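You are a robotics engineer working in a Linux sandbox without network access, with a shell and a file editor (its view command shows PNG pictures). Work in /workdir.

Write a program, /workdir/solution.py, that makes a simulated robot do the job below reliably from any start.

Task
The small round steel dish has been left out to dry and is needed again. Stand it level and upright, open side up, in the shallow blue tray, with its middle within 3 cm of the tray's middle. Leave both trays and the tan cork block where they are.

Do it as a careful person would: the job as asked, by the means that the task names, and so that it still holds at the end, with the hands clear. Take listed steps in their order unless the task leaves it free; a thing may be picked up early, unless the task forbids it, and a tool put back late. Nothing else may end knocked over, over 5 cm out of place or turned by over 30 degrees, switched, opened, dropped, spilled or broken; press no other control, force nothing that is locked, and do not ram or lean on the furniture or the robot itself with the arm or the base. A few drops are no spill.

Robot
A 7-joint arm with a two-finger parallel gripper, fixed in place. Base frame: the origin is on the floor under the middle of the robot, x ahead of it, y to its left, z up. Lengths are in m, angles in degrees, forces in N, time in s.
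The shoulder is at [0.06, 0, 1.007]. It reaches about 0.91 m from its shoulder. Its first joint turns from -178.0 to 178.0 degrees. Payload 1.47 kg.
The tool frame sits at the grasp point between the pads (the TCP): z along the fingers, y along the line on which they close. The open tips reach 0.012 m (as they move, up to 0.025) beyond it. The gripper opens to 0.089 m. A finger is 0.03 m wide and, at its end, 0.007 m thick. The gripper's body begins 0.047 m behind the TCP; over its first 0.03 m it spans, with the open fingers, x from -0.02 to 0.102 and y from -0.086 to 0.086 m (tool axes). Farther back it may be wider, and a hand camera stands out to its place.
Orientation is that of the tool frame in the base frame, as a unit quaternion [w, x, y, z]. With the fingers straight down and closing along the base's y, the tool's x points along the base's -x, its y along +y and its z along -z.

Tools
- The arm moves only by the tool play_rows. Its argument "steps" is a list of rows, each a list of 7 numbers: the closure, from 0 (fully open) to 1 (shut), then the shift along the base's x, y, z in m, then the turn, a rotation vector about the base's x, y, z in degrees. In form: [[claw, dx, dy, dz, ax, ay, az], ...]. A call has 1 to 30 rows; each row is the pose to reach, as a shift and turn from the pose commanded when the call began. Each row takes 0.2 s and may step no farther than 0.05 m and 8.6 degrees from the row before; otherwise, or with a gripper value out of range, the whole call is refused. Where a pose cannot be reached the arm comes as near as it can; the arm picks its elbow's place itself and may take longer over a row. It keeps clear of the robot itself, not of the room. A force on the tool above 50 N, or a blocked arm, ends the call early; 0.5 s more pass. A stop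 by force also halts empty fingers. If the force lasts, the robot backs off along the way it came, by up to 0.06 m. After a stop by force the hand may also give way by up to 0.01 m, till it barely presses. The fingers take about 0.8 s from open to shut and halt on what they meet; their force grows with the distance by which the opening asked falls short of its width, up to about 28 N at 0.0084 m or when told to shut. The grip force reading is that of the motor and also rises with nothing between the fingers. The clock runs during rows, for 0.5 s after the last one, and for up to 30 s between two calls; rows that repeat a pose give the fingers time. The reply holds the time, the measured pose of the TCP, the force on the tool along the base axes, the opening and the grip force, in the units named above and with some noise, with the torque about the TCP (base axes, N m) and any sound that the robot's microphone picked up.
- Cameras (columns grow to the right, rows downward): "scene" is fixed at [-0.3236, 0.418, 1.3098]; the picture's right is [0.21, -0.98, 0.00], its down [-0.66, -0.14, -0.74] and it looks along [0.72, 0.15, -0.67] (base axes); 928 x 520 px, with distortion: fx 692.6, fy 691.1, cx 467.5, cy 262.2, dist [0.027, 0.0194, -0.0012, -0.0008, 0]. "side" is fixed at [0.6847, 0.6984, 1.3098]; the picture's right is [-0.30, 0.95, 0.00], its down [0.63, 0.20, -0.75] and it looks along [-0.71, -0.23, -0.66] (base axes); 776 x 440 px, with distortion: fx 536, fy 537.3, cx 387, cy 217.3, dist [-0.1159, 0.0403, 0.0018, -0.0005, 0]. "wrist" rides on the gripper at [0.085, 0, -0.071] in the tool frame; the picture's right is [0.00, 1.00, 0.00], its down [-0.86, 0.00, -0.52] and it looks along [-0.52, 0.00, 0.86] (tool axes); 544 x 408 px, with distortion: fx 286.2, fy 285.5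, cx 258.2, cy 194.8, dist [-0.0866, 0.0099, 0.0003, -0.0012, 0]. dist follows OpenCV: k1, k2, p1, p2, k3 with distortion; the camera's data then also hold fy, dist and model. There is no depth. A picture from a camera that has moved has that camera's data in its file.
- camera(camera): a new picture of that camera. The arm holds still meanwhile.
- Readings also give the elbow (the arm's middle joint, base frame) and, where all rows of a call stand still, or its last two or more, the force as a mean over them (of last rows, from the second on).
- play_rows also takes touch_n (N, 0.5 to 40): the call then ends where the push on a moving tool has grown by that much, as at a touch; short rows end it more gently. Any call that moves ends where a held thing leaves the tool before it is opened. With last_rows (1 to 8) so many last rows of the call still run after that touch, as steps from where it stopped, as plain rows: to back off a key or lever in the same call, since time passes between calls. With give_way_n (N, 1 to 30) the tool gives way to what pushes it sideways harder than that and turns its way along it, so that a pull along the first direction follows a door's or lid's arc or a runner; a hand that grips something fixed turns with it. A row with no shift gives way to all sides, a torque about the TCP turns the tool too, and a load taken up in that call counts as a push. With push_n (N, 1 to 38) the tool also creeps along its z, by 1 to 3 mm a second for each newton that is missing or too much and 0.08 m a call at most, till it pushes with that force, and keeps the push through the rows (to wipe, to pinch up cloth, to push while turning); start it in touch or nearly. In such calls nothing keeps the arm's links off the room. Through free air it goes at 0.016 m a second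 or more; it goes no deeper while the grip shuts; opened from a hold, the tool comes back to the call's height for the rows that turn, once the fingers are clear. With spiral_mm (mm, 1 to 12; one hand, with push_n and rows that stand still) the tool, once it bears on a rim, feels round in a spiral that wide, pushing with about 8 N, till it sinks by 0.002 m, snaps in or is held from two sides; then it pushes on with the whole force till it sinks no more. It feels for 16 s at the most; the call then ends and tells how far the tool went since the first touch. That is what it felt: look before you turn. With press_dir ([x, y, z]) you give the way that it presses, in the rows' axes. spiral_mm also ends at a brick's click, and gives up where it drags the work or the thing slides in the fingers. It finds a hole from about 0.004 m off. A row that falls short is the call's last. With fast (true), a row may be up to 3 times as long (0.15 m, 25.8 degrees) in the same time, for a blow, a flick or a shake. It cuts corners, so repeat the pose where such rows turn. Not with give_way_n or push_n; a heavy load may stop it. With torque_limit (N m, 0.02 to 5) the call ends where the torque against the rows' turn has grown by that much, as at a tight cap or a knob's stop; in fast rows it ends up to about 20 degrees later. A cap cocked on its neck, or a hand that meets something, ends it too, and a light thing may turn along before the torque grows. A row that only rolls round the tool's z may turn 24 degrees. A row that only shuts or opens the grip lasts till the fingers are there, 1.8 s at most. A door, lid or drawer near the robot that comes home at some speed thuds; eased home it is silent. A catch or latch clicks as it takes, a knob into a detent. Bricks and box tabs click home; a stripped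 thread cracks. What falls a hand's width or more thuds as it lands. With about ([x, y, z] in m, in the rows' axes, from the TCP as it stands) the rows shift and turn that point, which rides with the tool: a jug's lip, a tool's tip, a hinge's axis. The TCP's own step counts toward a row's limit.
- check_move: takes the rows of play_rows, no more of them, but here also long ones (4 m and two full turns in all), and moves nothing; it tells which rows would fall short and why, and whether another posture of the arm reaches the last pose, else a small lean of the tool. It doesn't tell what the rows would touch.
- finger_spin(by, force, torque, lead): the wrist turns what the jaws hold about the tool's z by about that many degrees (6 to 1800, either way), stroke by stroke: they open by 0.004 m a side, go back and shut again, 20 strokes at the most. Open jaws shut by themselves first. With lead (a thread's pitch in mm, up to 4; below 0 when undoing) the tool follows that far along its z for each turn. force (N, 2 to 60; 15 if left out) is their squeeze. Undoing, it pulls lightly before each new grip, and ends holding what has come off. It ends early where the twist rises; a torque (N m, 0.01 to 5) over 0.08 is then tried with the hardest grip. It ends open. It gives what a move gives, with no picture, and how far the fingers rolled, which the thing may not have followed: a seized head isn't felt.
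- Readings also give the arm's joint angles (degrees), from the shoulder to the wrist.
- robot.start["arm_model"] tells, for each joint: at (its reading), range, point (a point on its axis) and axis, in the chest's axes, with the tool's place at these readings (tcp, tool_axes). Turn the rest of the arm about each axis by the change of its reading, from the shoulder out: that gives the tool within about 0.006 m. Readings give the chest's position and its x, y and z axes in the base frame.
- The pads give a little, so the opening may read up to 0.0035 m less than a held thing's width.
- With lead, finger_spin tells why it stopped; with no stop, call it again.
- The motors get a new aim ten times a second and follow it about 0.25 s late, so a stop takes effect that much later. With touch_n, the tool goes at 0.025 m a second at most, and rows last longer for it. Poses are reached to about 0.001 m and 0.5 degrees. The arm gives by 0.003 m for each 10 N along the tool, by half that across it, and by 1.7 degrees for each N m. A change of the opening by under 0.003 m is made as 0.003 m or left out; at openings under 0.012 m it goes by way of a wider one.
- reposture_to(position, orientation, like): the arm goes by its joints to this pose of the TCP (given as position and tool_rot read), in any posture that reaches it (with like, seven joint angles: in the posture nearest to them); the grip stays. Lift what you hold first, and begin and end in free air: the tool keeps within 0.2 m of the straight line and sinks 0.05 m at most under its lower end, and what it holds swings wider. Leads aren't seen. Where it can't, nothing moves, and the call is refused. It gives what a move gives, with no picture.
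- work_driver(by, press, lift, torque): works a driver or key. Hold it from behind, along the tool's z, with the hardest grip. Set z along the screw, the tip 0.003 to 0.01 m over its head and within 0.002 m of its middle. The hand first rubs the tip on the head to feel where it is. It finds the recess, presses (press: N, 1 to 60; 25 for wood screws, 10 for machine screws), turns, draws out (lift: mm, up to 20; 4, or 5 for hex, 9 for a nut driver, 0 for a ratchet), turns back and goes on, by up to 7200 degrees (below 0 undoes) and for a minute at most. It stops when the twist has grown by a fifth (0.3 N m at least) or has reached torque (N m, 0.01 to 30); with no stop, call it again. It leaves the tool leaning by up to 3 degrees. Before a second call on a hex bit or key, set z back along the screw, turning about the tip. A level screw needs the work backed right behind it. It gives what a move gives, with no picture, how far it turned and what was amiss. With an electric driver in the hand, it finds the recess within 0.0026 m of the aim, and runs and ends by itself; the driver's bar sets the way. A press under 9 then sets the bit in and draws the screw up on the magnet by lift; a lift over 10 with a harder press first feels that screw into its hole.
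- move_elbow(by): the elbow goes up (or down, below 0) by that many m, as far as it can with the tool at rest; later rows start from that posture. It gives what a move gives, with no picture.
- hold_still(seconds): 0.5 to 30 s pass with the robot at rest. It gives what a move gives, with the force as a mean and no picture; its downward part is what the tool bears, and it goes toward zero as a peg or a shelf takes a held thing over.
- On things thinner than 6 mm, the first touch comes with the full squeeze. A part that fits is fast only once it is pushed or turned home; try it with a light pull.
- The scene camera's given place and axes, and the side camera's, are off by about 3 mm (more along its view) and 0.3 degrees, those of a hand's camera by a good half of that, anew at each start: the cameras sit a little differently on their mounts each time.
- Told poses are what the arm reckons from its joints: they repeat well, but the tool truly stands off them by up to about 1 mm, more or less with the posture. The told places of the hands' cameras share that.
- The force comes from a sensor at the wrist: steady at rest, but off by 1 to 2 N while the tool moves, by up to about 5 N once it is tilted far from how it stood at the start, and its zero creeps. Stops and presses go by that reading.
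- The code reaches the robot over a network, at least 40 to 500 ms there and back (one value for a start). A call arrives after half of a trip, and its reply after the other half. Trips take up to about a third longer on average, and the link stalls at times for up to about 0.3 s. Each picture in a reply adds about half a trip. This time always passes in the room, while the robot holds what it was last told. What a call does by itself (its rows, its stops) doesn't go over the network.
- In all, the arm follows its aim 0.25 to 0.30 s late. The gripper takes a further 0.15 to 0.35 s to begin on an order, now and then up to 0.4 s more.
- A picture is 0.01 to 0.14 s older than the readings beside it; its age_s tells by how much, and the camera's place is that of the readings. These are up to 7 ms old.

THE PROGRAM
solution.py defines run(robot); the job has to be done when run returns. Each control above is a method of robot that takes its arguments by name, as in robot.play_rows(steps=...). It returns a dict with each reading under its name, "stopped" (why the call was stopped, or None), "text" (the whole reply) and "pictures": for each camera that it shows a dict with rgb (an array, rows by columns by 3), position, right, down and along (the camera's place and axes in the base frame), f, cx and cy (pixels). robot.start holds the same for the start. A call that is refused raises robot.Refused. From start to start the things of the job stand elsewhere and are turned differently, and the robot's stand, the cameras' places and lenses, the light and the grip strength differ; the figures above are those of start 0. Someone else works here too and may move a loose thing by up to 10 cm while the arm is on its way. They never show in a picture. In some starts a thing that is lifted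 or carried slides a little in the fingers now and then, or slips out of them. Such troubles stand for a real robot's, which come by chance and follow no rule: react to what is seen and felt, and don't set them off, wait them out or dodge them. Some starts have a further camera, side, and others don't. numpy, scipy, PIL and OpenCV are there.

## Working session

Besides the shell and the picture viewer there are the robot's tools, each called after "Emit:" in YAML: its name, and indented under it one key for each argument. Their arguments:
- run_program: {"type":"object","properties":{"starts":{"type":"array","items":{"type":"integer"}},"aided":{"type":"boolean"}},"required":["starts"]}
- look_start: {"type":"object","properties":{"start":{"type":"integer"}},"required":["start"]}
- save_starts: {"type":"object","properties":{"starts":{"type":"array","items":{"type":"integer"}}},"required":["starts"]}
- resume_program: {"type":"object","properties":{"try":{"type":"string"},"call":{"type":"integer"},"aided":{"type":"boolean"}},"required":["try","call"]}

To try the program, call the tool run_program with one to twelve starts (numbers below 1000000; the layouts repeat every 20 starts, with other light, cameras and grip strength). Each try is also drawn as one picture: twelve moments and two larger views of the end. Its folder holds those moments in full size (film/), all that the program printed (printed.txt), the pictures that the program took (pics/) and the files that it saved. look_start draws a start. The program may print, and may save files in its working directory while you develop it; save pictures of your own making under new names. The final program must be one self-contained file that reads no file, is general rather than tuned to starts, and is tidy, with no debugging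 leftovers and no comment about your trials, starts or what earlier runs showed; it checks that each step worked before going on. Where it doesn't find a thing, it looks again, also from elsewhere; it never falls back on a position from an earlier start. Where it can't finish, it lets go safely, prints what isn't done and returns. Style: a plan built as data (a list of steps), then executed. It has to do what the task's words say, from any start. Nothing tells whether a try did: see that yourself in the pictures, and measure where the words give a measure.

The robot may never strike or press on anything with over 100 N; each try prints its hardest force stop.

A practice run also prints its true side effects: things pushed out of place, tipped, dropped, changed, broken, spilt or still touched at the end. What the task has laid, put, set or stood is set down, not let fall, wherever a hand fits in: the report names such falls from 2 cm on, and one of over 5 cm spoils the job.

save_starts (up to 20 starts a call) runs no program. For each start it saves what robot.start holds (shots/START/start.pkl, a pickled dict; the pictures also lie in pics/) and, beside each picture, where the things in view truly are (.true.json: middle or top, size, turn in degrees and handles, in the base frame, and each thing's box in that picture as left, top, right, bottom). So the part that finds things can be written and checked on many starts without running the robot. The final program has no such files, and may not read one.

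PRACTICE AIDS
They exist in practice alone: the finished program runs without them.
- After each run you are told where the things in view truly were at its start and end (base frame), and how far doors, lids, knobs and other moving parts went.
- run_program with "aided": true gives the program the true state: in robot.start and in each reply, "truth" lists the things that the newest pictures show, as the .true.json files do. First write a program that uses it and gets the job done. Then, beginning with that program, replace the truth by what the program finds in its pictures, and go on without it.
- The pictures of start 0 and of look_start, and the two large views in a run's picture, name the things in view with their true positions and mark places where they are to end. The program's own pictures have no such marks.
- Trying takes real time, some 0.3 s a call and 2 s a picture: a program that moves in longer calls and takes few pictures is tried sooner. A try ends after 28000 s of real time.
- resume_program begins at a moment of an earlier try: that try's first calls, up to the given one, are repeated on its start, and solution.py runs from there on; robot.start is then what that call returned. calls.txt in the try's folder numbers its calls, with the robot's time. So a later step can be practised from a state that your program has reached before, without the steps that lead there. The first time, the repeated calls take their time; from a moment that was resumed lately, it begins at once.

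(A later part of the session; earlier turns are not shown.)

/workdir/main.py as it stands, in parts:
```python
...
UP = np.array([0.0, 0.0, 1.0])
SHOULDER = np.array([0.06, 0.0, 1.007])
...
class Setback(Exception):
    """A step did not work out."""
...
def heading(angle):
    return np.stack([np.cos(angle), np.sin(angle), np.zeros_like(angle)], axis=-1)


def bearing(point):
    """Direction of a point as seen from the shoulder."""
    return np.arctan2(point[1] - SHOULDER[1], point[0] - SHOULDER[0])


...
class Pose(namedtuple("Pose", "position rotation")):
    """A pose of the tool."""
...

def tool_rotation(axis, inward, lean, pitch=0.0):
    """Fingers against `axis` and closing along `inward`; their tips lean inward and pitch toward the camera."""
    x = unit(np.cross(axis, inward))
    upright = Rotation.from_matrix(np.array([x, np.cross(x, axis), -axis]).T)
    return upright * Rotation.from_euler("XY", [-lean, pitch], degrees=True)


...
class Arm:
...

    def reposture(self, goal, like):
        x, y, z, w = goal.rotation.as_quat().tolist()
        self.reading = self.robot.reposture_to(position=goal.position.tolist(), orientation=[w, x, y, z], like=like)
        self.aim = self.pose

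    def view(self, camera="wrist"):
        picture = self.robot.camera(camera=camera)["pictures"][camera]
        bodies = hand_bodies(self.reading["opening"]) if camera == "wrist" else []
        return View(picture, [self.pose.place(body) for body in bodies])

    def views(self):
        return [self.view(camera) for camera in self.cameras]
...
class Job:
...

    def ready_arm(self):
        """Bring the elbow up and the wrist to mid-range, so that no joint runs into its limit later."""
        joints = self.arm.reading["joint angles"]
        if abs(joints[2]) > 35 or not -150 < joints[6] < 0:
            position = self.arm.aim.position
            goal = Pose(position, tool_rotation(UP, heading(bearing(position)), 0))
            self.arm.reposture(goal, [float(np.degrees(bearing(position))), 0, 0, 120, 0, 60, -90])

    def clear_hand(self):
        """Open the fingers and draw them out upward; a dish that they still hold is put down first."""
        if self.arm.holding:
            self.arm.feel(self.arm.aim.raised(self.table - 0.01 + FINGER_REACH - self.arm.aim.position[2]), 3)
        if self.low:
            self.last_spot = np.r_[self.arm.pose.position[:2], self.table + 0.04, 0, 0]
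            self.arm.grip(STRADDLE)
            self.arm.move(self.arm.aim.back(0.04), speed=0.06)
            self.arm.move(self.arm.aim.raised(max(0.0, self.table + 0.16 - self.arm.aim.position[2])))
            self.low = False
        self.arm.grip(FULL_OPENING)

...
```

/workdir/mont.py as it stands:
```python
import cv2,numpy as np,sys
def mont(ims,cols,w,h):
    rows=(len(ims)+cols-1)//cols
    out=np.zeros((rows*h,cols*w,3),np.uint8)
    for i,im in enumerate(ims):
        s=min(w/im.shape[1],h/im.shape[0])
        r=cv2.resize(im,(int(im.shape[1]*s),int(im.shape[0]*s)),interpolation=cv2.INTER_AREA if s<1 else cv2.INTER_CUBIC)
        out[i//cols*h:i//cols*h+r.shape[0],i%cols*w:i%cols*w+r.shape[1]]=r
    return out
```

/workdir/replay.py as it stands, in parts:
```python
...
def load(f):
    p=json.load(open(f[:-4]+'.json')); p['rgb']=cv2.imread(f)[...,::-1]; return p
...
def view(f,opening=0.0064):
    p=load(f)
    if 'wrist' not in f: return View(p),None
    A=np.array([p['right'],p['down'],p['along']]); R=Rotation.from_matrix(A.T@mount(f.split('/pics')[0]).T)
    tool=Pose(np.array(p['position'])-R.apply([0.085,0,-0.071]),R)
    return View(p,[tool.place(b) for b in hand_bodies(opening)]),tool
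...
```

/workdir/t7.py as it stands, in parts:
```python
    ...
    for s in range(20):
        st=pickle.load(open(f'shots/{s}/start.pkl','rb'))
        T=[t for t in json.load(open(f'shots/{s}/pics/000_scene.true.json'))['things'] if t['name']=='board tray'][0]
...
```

Emit:
run_program:
  starts: [1000,1001,1002,1003,1004,1005,1006,1007,1008,1009]

```text
start 1000: the program ran to its end; ended at 47 s after 40 calls; force stops 0; side effects: none; picture: runs/015_start1000/film.png
truly, at the start (base frame, m): steel alcohol dish middle [0.28, 0.63, 0.742], turned 0.0 degrees; board tray top [0.125, 0.63, 0.702], turned 114.0 degrees; cork sanding block middle [0.348, 0.6, 0.715], turned 0.0 degrees; grey scrap tray middle [0.34, 0.6, 0.712], turned 0.0 degrees; blue board tray middle [0.125, 0.63, 0.712], turned 114.0 degrees
truly, at the end (base frame, m): steel alcohol dish middle [0.125, 0.63, 0.718], turned -31.0 degrees; board tray top [0.125, 0.63, 0.702], turned 114.0 degrees; blue board tray middle [0.125, 0.63, 0.712], turned 114.0 degrees; grey scrap tray middle [0.34, 0.6, 0.712], turned 0.0 degrees; cork sanding block middle [0.348, 0.6, 0.715], turned 0.0 degrees; small ivory phone shell middle [-0.101, 0.829, 0.709], turned -5.0 degrees; white backlight panel middle [-0.126, 0.817, 0.713], turned -38.0 degrees; black phone back cover middle [-0.067, 0.859, 0.702], turned 38.0 degrees; foil tape strip middle [0.271, 0.935, 0.952], turned -16.0 degrees; charging board middle [0.252, 0.957, 0.954], turned -16.0 degrees; empty red can middle [-0.254, 0.716, 0.768], turned -42.0 degrees; half-peeled display middle [-0.154, 0.842, 0.712], turned -32.0 degrees; stripped phone frame middle [0.312, 0.94, 0.953], turned -16.0 degrees; white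 tablet back cover middle [-0.172, 0.831, 0.707], turned 1.0 degrees
The dish stands in the blue tray, 1 mm from its middle, level within 2 degrees.

start 1001: the program ran to its end; ended at 126 s after 90 calls; force stops 0; side effects: none; picture: runs/015_start1001/film.png
truly, at the start (base frame, m): steel alcohol dish middle [0.644, 0.319, 0.742], turned -45.0 degrees; board tray top [0.229, 0.484, 0.702], turned 133.0 degrees; cork sanding block middle [0.67, 0.249, 0.715], turned -45.0 degrees; grey scrap tray middle [0.665, 0.255, 0.712], turned -45.0 degrees; blue board tray middle [0.229, 0.484, 0.712], turned 133.0 degrees
truly, at the end (base frame, m): steel alcohol dish middle [0.228, 0.484, 0.718], turned 36.0 degrees; board tray top [0.229, 0.484, 0.702], turned 133.0 degrees; blue board tray middle [0.229, 0.484, 0.712], turned 133.0 degrees; empty red can middle [0.327, 0.757, 0.768], turned -87.0 degrees
truly, parts that move: foil tape tail turns from 0 (shut) to 100 (open) degrees: -0.2 at the start, -0.2 to -0.2 on the way, -0.2 at the end; foil tape tail turns from 0 (shut) to 100 (open) degrees: 0.2 at the start, 0.2 to 0.2 on the way, 0.2 at the end; curved tweezers arm turns from 0 (shut) to 4 (open) degrees: -0 at the start, -0 to -0 on the way, -0 at the end; pliers handle turns from 0 (shut) to 38 (open) degrees: 0 at the start, 0 to 0 on the way, 0 at the end; foil tape tail turns from 0 (shut) to 100 (open) degrees: -0.2 at the start, -0.2 to -0.2 on the way, -0.2 at the end
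Could not carry it over the tray: stopped in row 18: the held thing left the tool; the commanded pose is now the measured one.
Could not line up with its wall: the dish is no longer where it was.
The dish stands in the blue tray, 1 mm from its middle, level within 1 degrees.

start 1002: the program ran to its end; ended at 61 s after 40 calls; force stops 0; side effects: none; picture: runs/015_start1002/film.png
truly, at the start (base frame, m): steel alcohol dish middle [0.28, 0.68, 0.742], turned 0.0 degrees; board tray top [0.091, 0.579, 0.702], turned -127.0 degrees; cork sanding block middle [0.348, 0.65, 0.715], turned 0.0 degrees; grey scrap tray middle [0.34, 0.65, 0.712], turned 0.0 degrees; blue board tray middle [0.091, 0.579, 0.712], turned -127.0 degrees
truly, at the end (base frame, m): steel alcohol dish middle [0.09, 0.58, 0.718], turned -27.0 degrees; board tray top [0.091, 0.579, 0.702], turned -127.0 degrees; blue board tray middle [0.091, 0.579, 0.712], turned -127.0 degrees; grey scrap tray middle [0.34, 0.65, 0.712], turned 0.0 degrees; cork sanding block middle [0.348, 0.65, 0.715], turned 0.0 degrees; empty red can middle [-0.254, 0.766, 0.768], turned -42.0 degrees; small ivory phone shell middle [-0.101, 0.879, 0.709], turned -5.0 degrees; white backlight panel middle [-0.126, 0.867, 0.713], turned -38.0 degrees
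truly, parts that move: foil tape tail turns from 0 (shut) to 100 (open) degrees: -0.2 at the start, -0.2 to -0.2 on the way, -0.2 at the end; foil tape tail turns from 0 (shut) to 100 (open) degrees: 0.2 at the start, 0.2 to 0.2 on the way, 0.2 at the end; curved tweezers arm turns from 0 (shut) to 4 (open) degrees: -0 at the start, -0 to -0 on the way, -0 at the end; pliers handle turns from 0 (shut) to 38 (open) degrees: 0 at the start, 0 to 0 on the way, 0 at the end
The dish stands in the blue tray, 1 mm from its middle, level within 1 degrees.

start 1003: the program ran to its end; ended at 63 s after 40 calls; force stops 0; side effects: none; picture: runs/015_start1003/film.png
truly, at the start (base frame, m): steel alcohol dish middle [0.573, 0.319, 0.742], turned -45.0 degrees; board tray top [0.292, 0.525, 0.702], turned -172.0 degrees; cork sanding block middle [0.6, 0.249, 0.715], turned -45.0 degrees; grey scrap tray middle [0.594, 0.255, 0.712], turned -45.0 degrees; foil tape strip middle [0.782, 0.541, 0.952], turned -61.0 degrees; stripped phone frame middle [0.814, 0.515, 0.953], turned -61.0 degrees
truly, at the end (base frame, m): steel alcohol dish middle [0.29, 0.526, 0.718], turned -10.0 degrees; board tray top [0.292, 0.525, 0.702], turned -172.0 degrees; blue board tray middle [0.292, 0.525, 0.712], turned -172.0 degrees; empty red can middle [0.256, 0.757, 0.768], turned -87.0 degrees; white backlight panel middle [0.418, 0.738, 0.713], turned -83.0 degrees; small ivory phone shell middle [0.443, 0.729, 0.709], turned -50.0 degrees; white tablet back cover middle [0.395, 0.78, 0.707], turned -44.0 degrees; half-peeled display middle [0.415, 0.775, 0.712], turned -77.0 degrees; black phone back cover middle [0.489, 0.726, 0.702], turned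 -7.0 degrees; grey scrap tray middle [0.594, 0.255, 0.712], turned -45.0 degrees; cork sanding block middle [0.599, 0.249, 0.715], turned -45.0 degrees
truly, parts that move: foil tape tail turns from 0 (shut) to 100 (open) degrees: -0.2 at the start, -0.2 to -0.2 on the way, -0.2 at the end; foil tape tail turns from 0 (shut) to 100 (open) degrees: 0.2 at the start, 0.2 to 0.2 on the way, 0.2 at the end; curved tweezers arm turns from 0 (shut) to 4 (open) degrees: -0 at the start, -0 to -0 on the way, -0 at the end; pliers handle turns from 0 (shut) to 38 (open) degrees: 0 at the start, 0 to 0 on the way, 0 at the end
The dish stands in the blue tray, 1 mm from its middle, level within 3 degrees.

start 1004: the program ran to its end; ended at 64 s after 40 calls; force stops 0; side effects: none; picture: runs/015_start1004/film.png
truly, at the start (base frame, m): steel alcohol dish middle [0.644, 0.389, 0.742], turned -45.0 degrees; board tray top [0.425, 0.572, 0.702], turned 144.0 degrees; cork sanding block middle [0.67, 0.32, 0.715], turned -45.0 degrees; grey scrap tray middle [0.665, 0.325, 0.712], turned -45.0 degrees; blue board tray middle [0.425, 0.572, 0.712], turned 144.0 degrees
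truly, at the end (base frame, m): steel alcohol dish middle [0.422, 0.572, 0.718], turned -82.0 degrees; board tray top [0.424, 0.571, 0.702], turned 144.0 degrees; blue board tray middle [0.424, 0.571, 0.712], turned 144.0 degrees; empty red can middle [0.326, 0.828, 0.768], turned -87.0 degrees; white backlight panel middle [0.489, 0.809, 0.713], turned -83.0 degrees; small ivory phone shell middle [0.514, 0.799, 0.709], turned -50.0 degrees; black phone back cover middle [0.559, 0.796, 0.702], turned -7.0 degrees; grey scrap tray middle [0.665, 0.325, 0.712], turned -45.0 degrees; half-peeled display middle [0.486, 0.845, 0.712], turned -77.0 degrees; cork sanding block middle [0.67, 0.32, 0.715], turned -45.0 degrees; white tablet back cover middle [0.466, 0.851, 0.707], turned -44.0 degrees; brass stud middle [0.699, 0.816, 0.954], turned 98.0 degrees
truly, parts that move: near board catch slides from 0 (shut) to 1 (open) mm: -0 at the start, -0 to -0 on the way, -0 at the end; foil tape tail turns from 0 (shut) to 100 (open) degrees: -0.2 at the start, -0.2 to -0.2 on the way, -0.2 at the end; foil tape tail turns from 0 (shut) to 100 (open) degrees: 0.2 at the start, 0.2 to 0.2 on the way, 0.2 at the end; curved tweezers arm turns from 0 (shut) to 4 (open) degrees: -0 at the start, -0 to -0 on the way, -0 at the end; pliers handle turns from 0 (shut) to 38 (open) degrees: 0 at the start, 0 to 0 on the way, 0 at the end
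The dish stands in the blue tray, 1 mm from its middle, level within 2 degrees.

start 1005: the program ran to its end; ended at 59 s after 40 calls; force stops 0; side effects: none; picture: runs/015_start1005/film.png
truly, at the start (base frame, m): steel alcohol dish middle [0.679, 0.283, 0.742], turned -45.0 degrees; board tray top [0.305, 0.513, 0.702], turned 169.0 degrees; blue board tray middle [0.305, 0.513, 0.712], turned 169.0 degrees; grey scrap tray middle [0.7, 0.219, 0.712], turned -45.0 degrees; cork sanding block middle [0.706, 0.214, 0.715], turned -45.0 degrees
truly, at the end (base frame, m): steel alcohol dish middle [0.304, 0.512, 0.718], turned -79.0 degrees; board tray top [0.305, 0.514, 0.702], turned 169.0 degrees; blue board tray middle [0.305, 0.514, 0.712], turned 169.0 degrees; empty red can middle [0.362, 0.722, 0.768], turned -87.0 degrees; white backlight panel middle [0.524, 0.703, 0.713], turned -83.0 degrees; white tablet back cover middle [0.501, 0.745, 0.707], turned -44.0 degrees; small ivory phone shell middle [0.549, 0.693, 0.709], turned -50.0 degrees; half-peeled display middle [0.521, 0.739, 0.712], turned -77.0 degrees; black phone back cover middle [0.595, 0.69, 0.702], turned -7.0 degrees
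truly, parts that move: foil tape tail turns from 0 (shut) to 100 (open) degrees: -0.2 at the start, -0.2 to -0.2 on the way, -0.2 at the end; curved tweezers arm turns from 0 (shut) to 4 (open) degrees: -0 at the start, -0 to -0 on the way, -0 at the end; pliers handle turns from 0 (shut) to 38 (open) degrees: 0 at the start, 0 to 0 on the way, 0 at the end
The dish stands in the blue tray, 1 mm from its middle, level within 1 degrees.

start 1006: the program ran to its end; ended at 57 s after 40 calls; force stops 0; side effects: none; picture: runs/015_start1006/film.png
truly, at the start (base frame, m): steel alcohol dish middle [0.644, 0.319, 0.742], turned -45.0 degrees; board tray top [0.307, 0.45, 0.702], turned 131.0 degrees; cork sanding block middle [0.67, 0.249, 0.715], turned -45.0 degrees; grey scrap tray middle [0.665, 0.255, 0.712], turned -45.0 degrees
truly, at the end (base frame, m): steel alcohol dish middle [0.306, 0.451, 0.718], turned -14.0 degrees; board tray top [0.307, 0.45, 0.702], turned 131.0 degrees; blue board tray middle [0.307, 0.45, 0.712], turned 131.0 degrees; empty red can middle [0.327, 0.757, 0.768], turned -87.0 degrees; white backlight panel middle [0.489, 0.738, 0.713], turned -83.0 degrees; grey scrap tray middle [0.665, 0.255, 0.712], turned -45.0 degrees; cork sanding block middle [0.67, 0.249, 0.715], turned -45.0 degrees; small ivory phone shell middle [0.514, 0.729, 0.709], turned -50.0 degrees
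truly, parts that move: foil tape tail turns from 0 (shut) to 100 (open) degrees: -0.2 at the start, -0.2 to -0.2 on the way, -0.2 at the end; foil tape tail turns from 0 (shut) to 100 (open) degrees: 0.2 at the start, 0.2 to 0.2 on the way, 0.2 at the end; curved tweezers arm turns from 0 (shut) to 4 (open) degrees: -0 at the start, -0 to -0 on the way, -0 at the end; pliers handle turns from 0 (shut) to 38 (open) degrees: 0 at the start, 0 to 0 on the way, 0 at the end
The dish stands in the blue tray, 1 mm from its middle, level within 1 degrees.

start 1007: the program ran to its end; ended at 49 s after 40 calls; force stops 0; side effects: none; picture: runs/015_start1007/film.png
truly, at the start (base frame, m): steel alcohol dish middle [0.644, 0.319, 0.742], turned -45.0 degrees; board tray top [0.322, 0.441, 0.702], turned -147.0 degrees; blue board tray middle [0.322, 0.441, 0.712], turned -147.0 degrees; empty red can middle [0.327, 0.757, 0.768], turned -87.0 degrees
truly, at the end (base frame, m): steel alcohol dish middle [0.322, 0.442, 0.718], turned -53.0 degrees; board tray top [0.322, 0.441, 0.702], turned -147.0 degrees; blue board tray middle [0.322, 0.441, 0.712], turned -147.0 degrees; empty red can middle [0.327, 0.757, 0.768], turned -87.0 degrees; grey scrap tray middle [0.665, 0.255, 0.712], turned -45.0 degrees; white backlight panel middle [0.489, 0.738, 0.713], turned -83.0 degrees; cork sanding block middle [0.67, 0.249, 0.715], turned -45.0 degrees; small ivory phone shell middle [0.514, 0.729, 0.709], turned -50.0 degrees
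truly, parts that move: foil tape tail turns from 0 (shut) to 100 (open) degrees: -0.2 at the start, -0.2 to -0.2 on the way, -0.2 at the end; foil tape tail turns from 0 (shut) to 100 (open) degrees: 0.2 at the start, 0.2 to 0.2 on the way, 0.2 at the end; curved tweezers arm turns from 0 (shut) to 4 (open) degrees: -0 at the start, -0 to -0 on the way, -0 at the end; pliers handle turns from 0 (shut) to 38 (open) degrees: 0 at the start, 0 to 0 on the way, 0 at the end
The dish stands in the blue tray, 1 mm from its middle, level within 2 degrees.

start 1008: the program ran to its end; ended at 44 s after 41 calls; force stops 0; side effects: none; picture: runs/015_start1008/film.png
truly, at the start (base frame, m): steel alcohol dish middle [0.18, 0.68, 0.742], turned 0.0 degrees; board tray top [-0.011, 0.592, 0.702], turned -131.0 degrees; blue board tray middle [-0.011, 0.592, 0.712], turned -131.0 degrees; empty red can middle [-0.354, 0.766, 0.768], turned -42.0 degrees
truly, at the end (base frame, m): steel alcohol dish middle [-0.011, 0.591, 0.718], turned -22.0 degrees; board tray top [-0.011, 0.592, 0.702], turned -131.0 degrees; blue board tray middle [-0.011, 0.592, 0.712], turned -131.0 degrees; grey scrap tray middle [0.24, 0.65, 0.712], turned 0.0 degrees; cork sanding block middle [0.248, 0.65, 0.715], turned 0.0 degrees; small ivory phone shell middle [-0.201, 0.879, 0.709], turned -5.0 degrees; white backlight panel middle [-0.226, 0.867, 0.713], turned -38.0 degrees; empty red can middle [-0.354, 0.766, 0.768], turned -42.0 degrees; black phone back cover middle [-0.167, 0.909, 0.702], turned 38.0 degrees
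truly, parts that move: foil tape tail turns from 0 (shut) to 100 (open) degrees: -0.2 at the start, -0.2 to -0.2 on the way, -0.2 at the end; foil tape tail turns from 0 (shut) to 100 (open) degrees: 0.2 at the start, 0.2 to 0.2 on the way, 0.2 at the end; curved tweezers arm turns from 0 (shut) to 4 (open) degrees: -0 at the start, -0 to -0 on the way, -0 at the end; pliers handle turns from 0 (shut) to 38 (open) degrees: 0 at the start, 0 to 0 on the way, 0 at the end
Could not ready the arm: it found no way there; nothing moved.
The dish stands in the blue tray, 0 mm from its middle, level within 1 degrees.

start 1009: the program ran to its end; ended at 45 s after 40 calls; force stops 0; side effects: none; picture: runs/015_start1009/film.png
truly, at the start (base frame, m): steel alcohol dish middle [0.28, 0.68, 0.742], turned 0.0 degrees; board tray top [0.028, 0.547, 0.702], turned -18.0 degrees; blue board tray middle [0.028, 0.547, 0.712], turned -18.0 degrees
truly, at the end (base frame, m): steel alcohol dish middle [0.027, 0.544, 0.718], turned -13.0 degrees; board tray top [0.028, 0.546, 0.702], turned -18.0 degrees; blue board tray middle [0.028, 0.546, 0.712], turned -18.0 degrees; grey scrap tray middle [0.34, 0.65, 0.712], turned 0.0 degrees; cork sanding block middle [0.348, 0.65, 0.715], turned 0.0 degrees; empty red can middle [-0.254, 0.766, 0.768], turned -42.0 degrees; white backlight panel middle [-0.126, 0.867, 0.713], turned -38.0 degrees; small ivory phone shell middle [-0.101, 0.879, 0.709], turned -5.0 degrees
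truly, parts that move: foil tape tail turns from 0 (shut) to 100 (open) degrees: -0.2 at the start, -0.2 to -0.2 on the way, -0.2 at the end; foil tape tail turns from 0 (shut) to 100 (open) degrees: 0.2 at the start, 0.2 to 0.2 on the way, 0.2 at the end; curved tweezers arm turns from 0 (shut) to 4 (open) degrees: -0 at the start, -0 to -0 on the way, -0 at the end; pliers handle turns from 0 (shut) to 38 (open) degrees: 0 at the start, 0 to 0 on the way, 0 at the end
The dish stands in the blue tray, 1 mm from its middle, level within 1 degrees.
```

```bash
cd /workdir && ls runs/015_start1001/pics | grep wrist.png | paste -sd' '; python - <<'E'
from replay import *
from mont import mont
import pickle
d='runs/015_start1001/pics/'
W=sorted(glob.glob(d+'*wrist.png'))
ims=[]
for f in W[7:19]:
    im=cv2.imread(f); cv2.putText(im,f[-13:-10],(5,30),0,1,(0,255,0),2); ims.append(im)
cv2.imwrite('v/a.png',mont(ims,4,480,360))
for s in list(range(20))+list(range(40,80)):
    st=pickle.load(open(f'shots/{s}/start.pkl','rb'))
    if s<20 or s%20==8: print(s,st['position'],st['tool_rot'],np.round(st['joint angles']).astype(int))
E
head -8 runs/015_start1008/calls.txt
```

```text
000_wrist.png 002_wrist.png 007_wrist.png 009_wrist.png 014_wrist.png 017_wrist.png 023_wrist.png 028_wrist.png 031_wrist.png 034_wrist.png 045_wrist.png 049_wrist.png 053_wrist.png 057_wrist.png 062_wrist.png 068_wrist.png 072_wrist.png 076_wrist.png 080_wrist.png 085_wrist.png 090_wrist.png 092_wrist.png 096_wrist.png 100_wrist.png 105_wrist.png 110_wrist.png
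0 [0.207, 0.3826, 0.9492] [0.0, 0.0, 1.0, 0.0] [  68  -10    1  131    0   59 -111]
1 [0.1621, 0.4071, 0.9682] [0.0, 0.0, 1.0, 0.0] [  76   -9    0  127    0   62 -104]
2 [0.2787, 0.3827, 0.9169] [0.0, 0.0, 1.0, 0.0] [  60   -2    0  128    0   54 -120]
3 [0.4116, 0.1511, 0.9647] [-0.001, 0.004, 1.0, 0.0] [  75  -24  -46  134  -19   65 -140]
4 [0.0855, 0.421, 0.9403] [0.0, 0.0, 1.0, 0.0] [ 86  -7   1 130   0  58 -94]
5 [0.5306, -0.0608, 0.9167] [0.0, 0.0, 1.0, -0.001] [ -85   44   92  117  -47   72 -153]
6 [0.2702, 0.3784, 0.9385] [0.0, 0.0, 1.0, 0.0] [  60   -5    0  128    0   58 -119]
7 [0.46, -0.0277, 1.0049] [0.0, 0.0, 1.0, -0.001] [  78  -44  -63  123  -39   83 -151]
8 [0.0886, 0.4584, 0.9434] [0.0, -0.001, 1.0, 0.0] [ 86   0   1 122   0  59 -94]
9 [-0.2791, 0.4555, 0.9042] [0.0, 0.0, 1.0, 0.0] [100  25  31  99 -14  61 -44]
10 [0.3635, 0.1035, 0.9542] [0.0, -0.001, 1.0, 0.0] [  70  -41  -44  144  -29   70 -135]
11 [0.2537, 0.3336, 0.972] [0.0, 0.001, 1.0, 0.0] [  60  -16    0  133    0   63 -120]
12 [0.3065, 0.3625, 0.9199] [0.0, 0.0, 1.0, 0.0] [  55   -3    1  128    0   55 -124]
13 [0.27, 0.3599, 0.9646] [0.0, -0.001, 1.0, -0.001] [  59  -10    0  128    0   62 -120]
14 [0.3173, 0.3446, 0.9615] [0.0, -0.001, 1.0, 0.0] [  53   -7    0  126    0   61 -127]
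15 [0.3508, 0.3902, 0.9398] [0.0, 0.0, 1.0, 0.0] [  51    5    2  116    0   59 -126]
16 [0.3452, 0.2774, 0.9841] [0.0, 0.0, 1.0, 0.0] [  43  -14    1  129    0   65 -136]
17 [-0.1624, 0.3221, 0.9965] [0.0, 0.0, 1.0, 0.0] [124 -16   1 129   0  67 -56]
18 [0.2126, 0.4566, 0.9882] [0.0, 0.0, 1.0, 0.0] [  71    2    0  112    0   67 -108]
19 [0.4615, -0.0356, 1.0026] [-0.001, -0.001, 1.0, 0.0] [  80   62 -117  121   52   96  131]
48 [-0.1704, 0.4656, 0.9101] [0.001, 0.0, 1.0, 0.0] [102  13  15 111  -4  57 -61]
68 [0.3498, 0.3348, 0.9197] [0.0, 0.001, 1.0, -0.001] [  49   -2    0  127    0   55 -131]
1 0.1 s camera
2 0.5 s camera
3 0.6 s camera
4 1.3 s check_move
5 3.5 s play_rows
6 3.6 s camera
7 3.9 s camera
8 4.2 s camera
```

View /workdir/v/a.png

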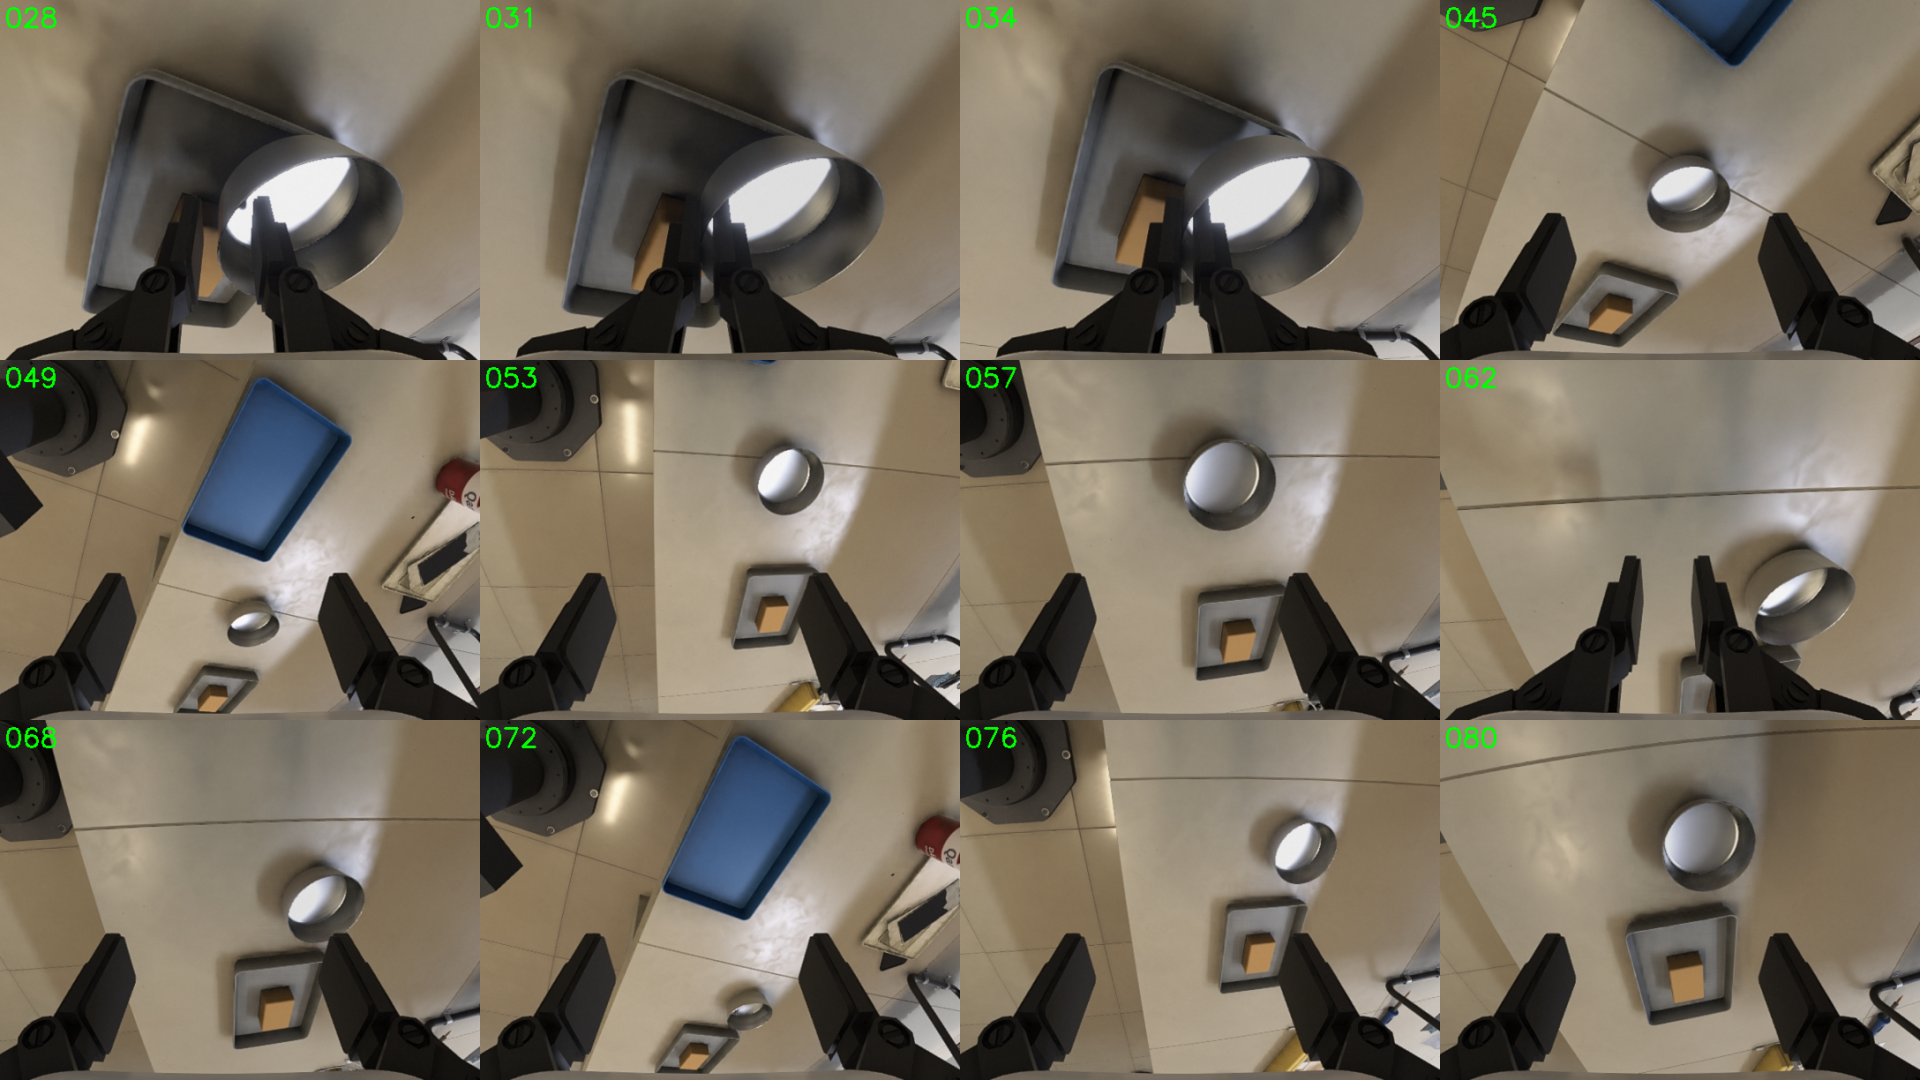

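View /workdir/runs/015_start1008/film.png

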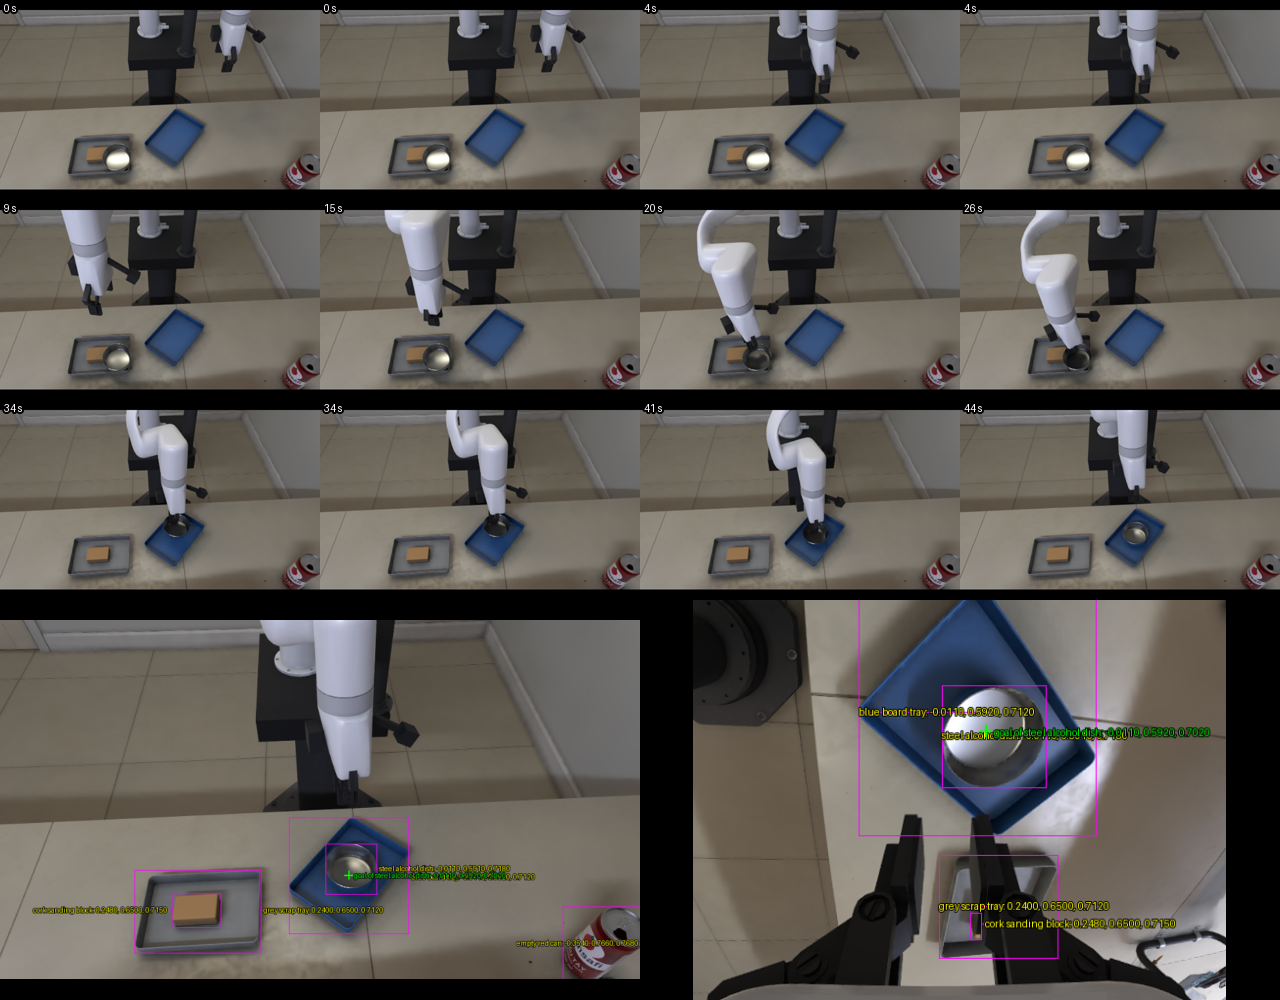

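Emit:
save_starts:
  starts: [1008,200,201,202,203,204,205,206,207,208,209,210,211,212,213,214,215,216,217,218]

```text
shots/1008: start.pkl, pics/000_scene.true.json, pics/000_wrist.true.json, pics/000_side.true.json
shots/200: start.pkl, pics/000_scene.true.json, pics/000_wrist.true.json, pics/000_side.true.json
shots/201: start.pkl, pics/000_scene.true.json, pics/000_wrist.true.json, pics/000_side.true.json
shots/202: start.pkl, pics/000_scene.true.json, pics/000_wrist.true.json, pics/000_side.true.json
shots/203: start.pkl, pics/000_scene.true.json, pics/000_wrist.true.json, pics/000_side.true.json
shots/204: start.pkl, pics/000_scene.true.json, pics/000_wrist.true.json, pics/000_side.true.json
shots/205: start.pkl, pics/000_scene.true.json, pics/000_wrist.true.json, pics/000_side.true.json
shots/206: start.pkl, pics/000_scene.true.json, pics/000_wrist.true.json, pics/000_side.true.json
shots/207: start.pkl, pics/000_scene.true.json, pics/000_wrist.true.json, pics/000_side.true.json
shots/208: start.pkl, pics/000_scene.true.json, pics/000_wrist.true.json, pics/000_side.true.json
shots/209: start.pkl, pics/000_scene.true.json, pics/000_wrist.true.json, pics/000_side.true.json
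shots/210: start.pkl, pics/000_scene.true.json, pics/000_wrist.true.json, pics/000_side.true.json
shots/211: start.pkl, pics/000_scene.true.json, pics/000_wrist.true.json, pics/000_side.true.json
shots/212: start.pkl, pics/000_scene.true.json, pics/000_wrist.true.json, pics/000_side.true.json
shots/213: start.pkl, pics/000_scene.true.json, pics/000_wrist.true.json, pics/000_side.true.json
shots/214: start.pkl, pics/000_scene.true.json, pics/000_wrist.true.json, pics/000_side.true.json
shots/215: start.pkl, pics/000_scene.true.json, pics/000_wrist.true.json, pics/000_side.true.json
shots/216: start.pkl, pics/000_scene.true.json, pics/000_wrist.true.json, pics/000_side.true.json
shots/217: start.pkl, pics/000_scene.true.json, pics/000_wrist.true.json, pics/000_side.true.json
shots/218: start.pkl, pics/000_scene.true.json, pics/000_wrist.true.json, pics/000_side.true.json
```

```bash
cd /workdir && python - <<'E'
import pickle,glob,numpy as np
for d in sorted(glob.glob('shots/*'),key=lambda d:int(d[6:])):
    st=pickle.load(open(d+'/start.pkl','rb')); q=np.round(st['joint angles']).astype(int); p=np.array(st['position'])
    if abs(q[2])>35 or not -150<q[6]<0 or 'side' not in st['pictures']: print(d[6:],p.round(2),'r',np.hypot(p[0]-.06,p[1]).round(2),'b',round(np.degrees(np.arctan2(p[1],p[0]-.06))),q,list(st['pictures']))
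print([(j['range']) for j in st['arm_model']['joints']] if 'joints' in st['arm_model'] else st['arm_model'])
E
```

```text
3 [0.41 0.15 0.96] r 0.38 b 23 [  75  -24  -46  134  -19   65 -140] ['scene', 'wrist', 'side']
5 [ 0.53 -0.06  0.92] r 0.47 b -7 [ -85   44   92  117  -47   72 -153] ['scene', 'wrist', 'side']
7 [ 0.46 -0.03  1.  ] r 0.4 b -4 [  78  -44  -63  123  -39   83 -151] ['scene', 'wrist', 'side']
10 [0.36 0.1  0.95] r 0.32 b 19 [  70  -41  -44  144  -29   70 -135] ['scene', 'wrist', 'side']
19 [ 0.46 -0.04  1.  ] r 0.4 b -5 [  80   62 -117  121   52   96  131] ['scene', 'wrist', 'side']
40 [-0.25  0.47  0.96] r 0.56 b 123 [ 87  24  44  94 -18  69 -45] ['scene', 'wrist', 'side']
59 [0.46 0.21 1.01] r 0.45 b 27 [  27   -5    0  115    0   70 -153] ['scene', 'wrist', 'side']
61 [0.47 0.23 0.99] r 0.47 b 30 [  29   -1    0  114    0   66 -150] ['scene', 'wrist', 'side']
70 [0.37 0.13 0.92] r 0.34 b 23 [  67  -31  -42  147  -23   59 -138] ['scene', 'wrist', 'side']
74 [ 0.47 -0.05  1.01] r 0.41 b -6 [-93 -45  65 120  40  85 140] ['scene', 'wrist', 'side']
76 [-0.3   0.44  0.93] r 0.57 b 129 [ 92  28  46  96 -22  66 -37] ['scene', 'wrist', 'side']
201 [0.46 0.22 0.93] r 0.45 b 30 [  29    0    0  124    0   56 -150] ['scene', 'wrist', 'side']
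203 [0.49 0.21 0.93] r 0.48 b 26 [   7    4   19  119   -2   57 -153] ['scene', 'wrist', 'side']
204 [0.52 0.11 0.93] r 0.48 b 13 [ -65   35   90  117  -38   68 -139] ['scene', 'wrist', 'side']
213 [-0.25  0.47  0.96] r 0.57 b 123 [ 87  24  44  94 -18  70 -45] ['scene', 'wrist', 'side']
214 [0.46 0.05 1.  ] r 0.4 b 8 [  91  -44  -64  123  -39   83 -139] ['scene', 'wrist', 'side']
216 [-0.25  0.47  0.96] r 0.56 b 123 [ 87  24  44  94 -18  69 -45] ['scene', 'wrist', 'side']
1008 [-0.18  0.43  0.91] r 0.49 b 119 [ 77   9  44 118  -8  56 -55] ['scene', 'wrist', 'side']
{'at': [77.04, 9.35, 43.84, 117.59, -7.8, 55.86, -55.08], 'range': [[-175.0, 175.0], [-116.0, 118.0], [-175.0, 175.0], [-3.0, 181.0], [-175.0, 175.0], [-95.0, 178.0], [-175.0, 175.0]], 'point': [[0.06, 0.0, 0.0], [0.06, 0.0, 0.0], [0.0707, 0.0464, 0.2891], [0.0436, 0.0909, 0.283], [-0.1346, 0.3648, 0.1544], [-0.1346, 0.3648, 0.1544], [-0.1781, 0.4272, 0.0575]], 'axis': [[0.0, 0.0, 1.0], [-0.9745, 0.2243, 0.0], [0.0364, 0.1583, 0.9867], [-0.8562, -0.5043, 0.1125], [-0.4737, 0.679, -0.5609], [-0.8202, -0.5721, 0.0001], [-0.0004, 0.0003, -1.0]], 'slides': [False, False, False, False, False, False, False], 'tcp': [-0.1782, 0.4273, -0.0923], 'tool_axes': [[-1.0, 0.0004, 0.0004], [0.0004, 1.0, 0.0003], [-0.0004, 0.0003, -1.0]]}
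```

```bash
cd /workdir && python - <<'E'
s=open('main.py').read()
a=s.index('    def reposture(self'); b=s.index('    def view(self')
s=s[:a]+'''    def reposture(self, goal, like):
        """Go to a pose in the posture nearest to the joint angles `like`; tells whether there was a way."""
        x, y, z, w = goal.rotation.as_quat().tolist()
        try:
            self.reading = self.robot.reposture_to(position=goal.position.tolist(), orientation=[w, x, y, z], like=like)
        except self.robot.Refused:
            return False
        self.aim = self.pose
        return True

'''+s[b:]
a=s.index('    def ready_arm'); b=s.index('    def clear_hand')
s=s[:a]+'''    def ready_arm(self):
        """Bring the elbow up and the wrist to mid-range, so that no joint runs into its limit later."""
        joints = self.arm.reading["joint angles"]
        if abs(joints[2]) < 35 and -150 < joints[6] < 0:
            return
        for turn in (0, -30, 30):
            position = SHOULDER + Rotation.from_rotvec(turn * UP, degrees=True).apply(self.arm.aim.position - SHOULDER)
            goal = Pose(position, tool_rotation(UP, heading(bearing(position)), 0))
            if self.arm.reposture(goal, [float(np.degrees(bearing(position))), 0, 0, 120, 0, 60, -90]):
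                return
        raise Setback("there is no way to a better posture")

'''+s[b:]
open('main.py','w').write(s)
E
cp main.py solution.py; awk 'length>120' solution.py; python -c "import solution"
```

```text
(no output)
```

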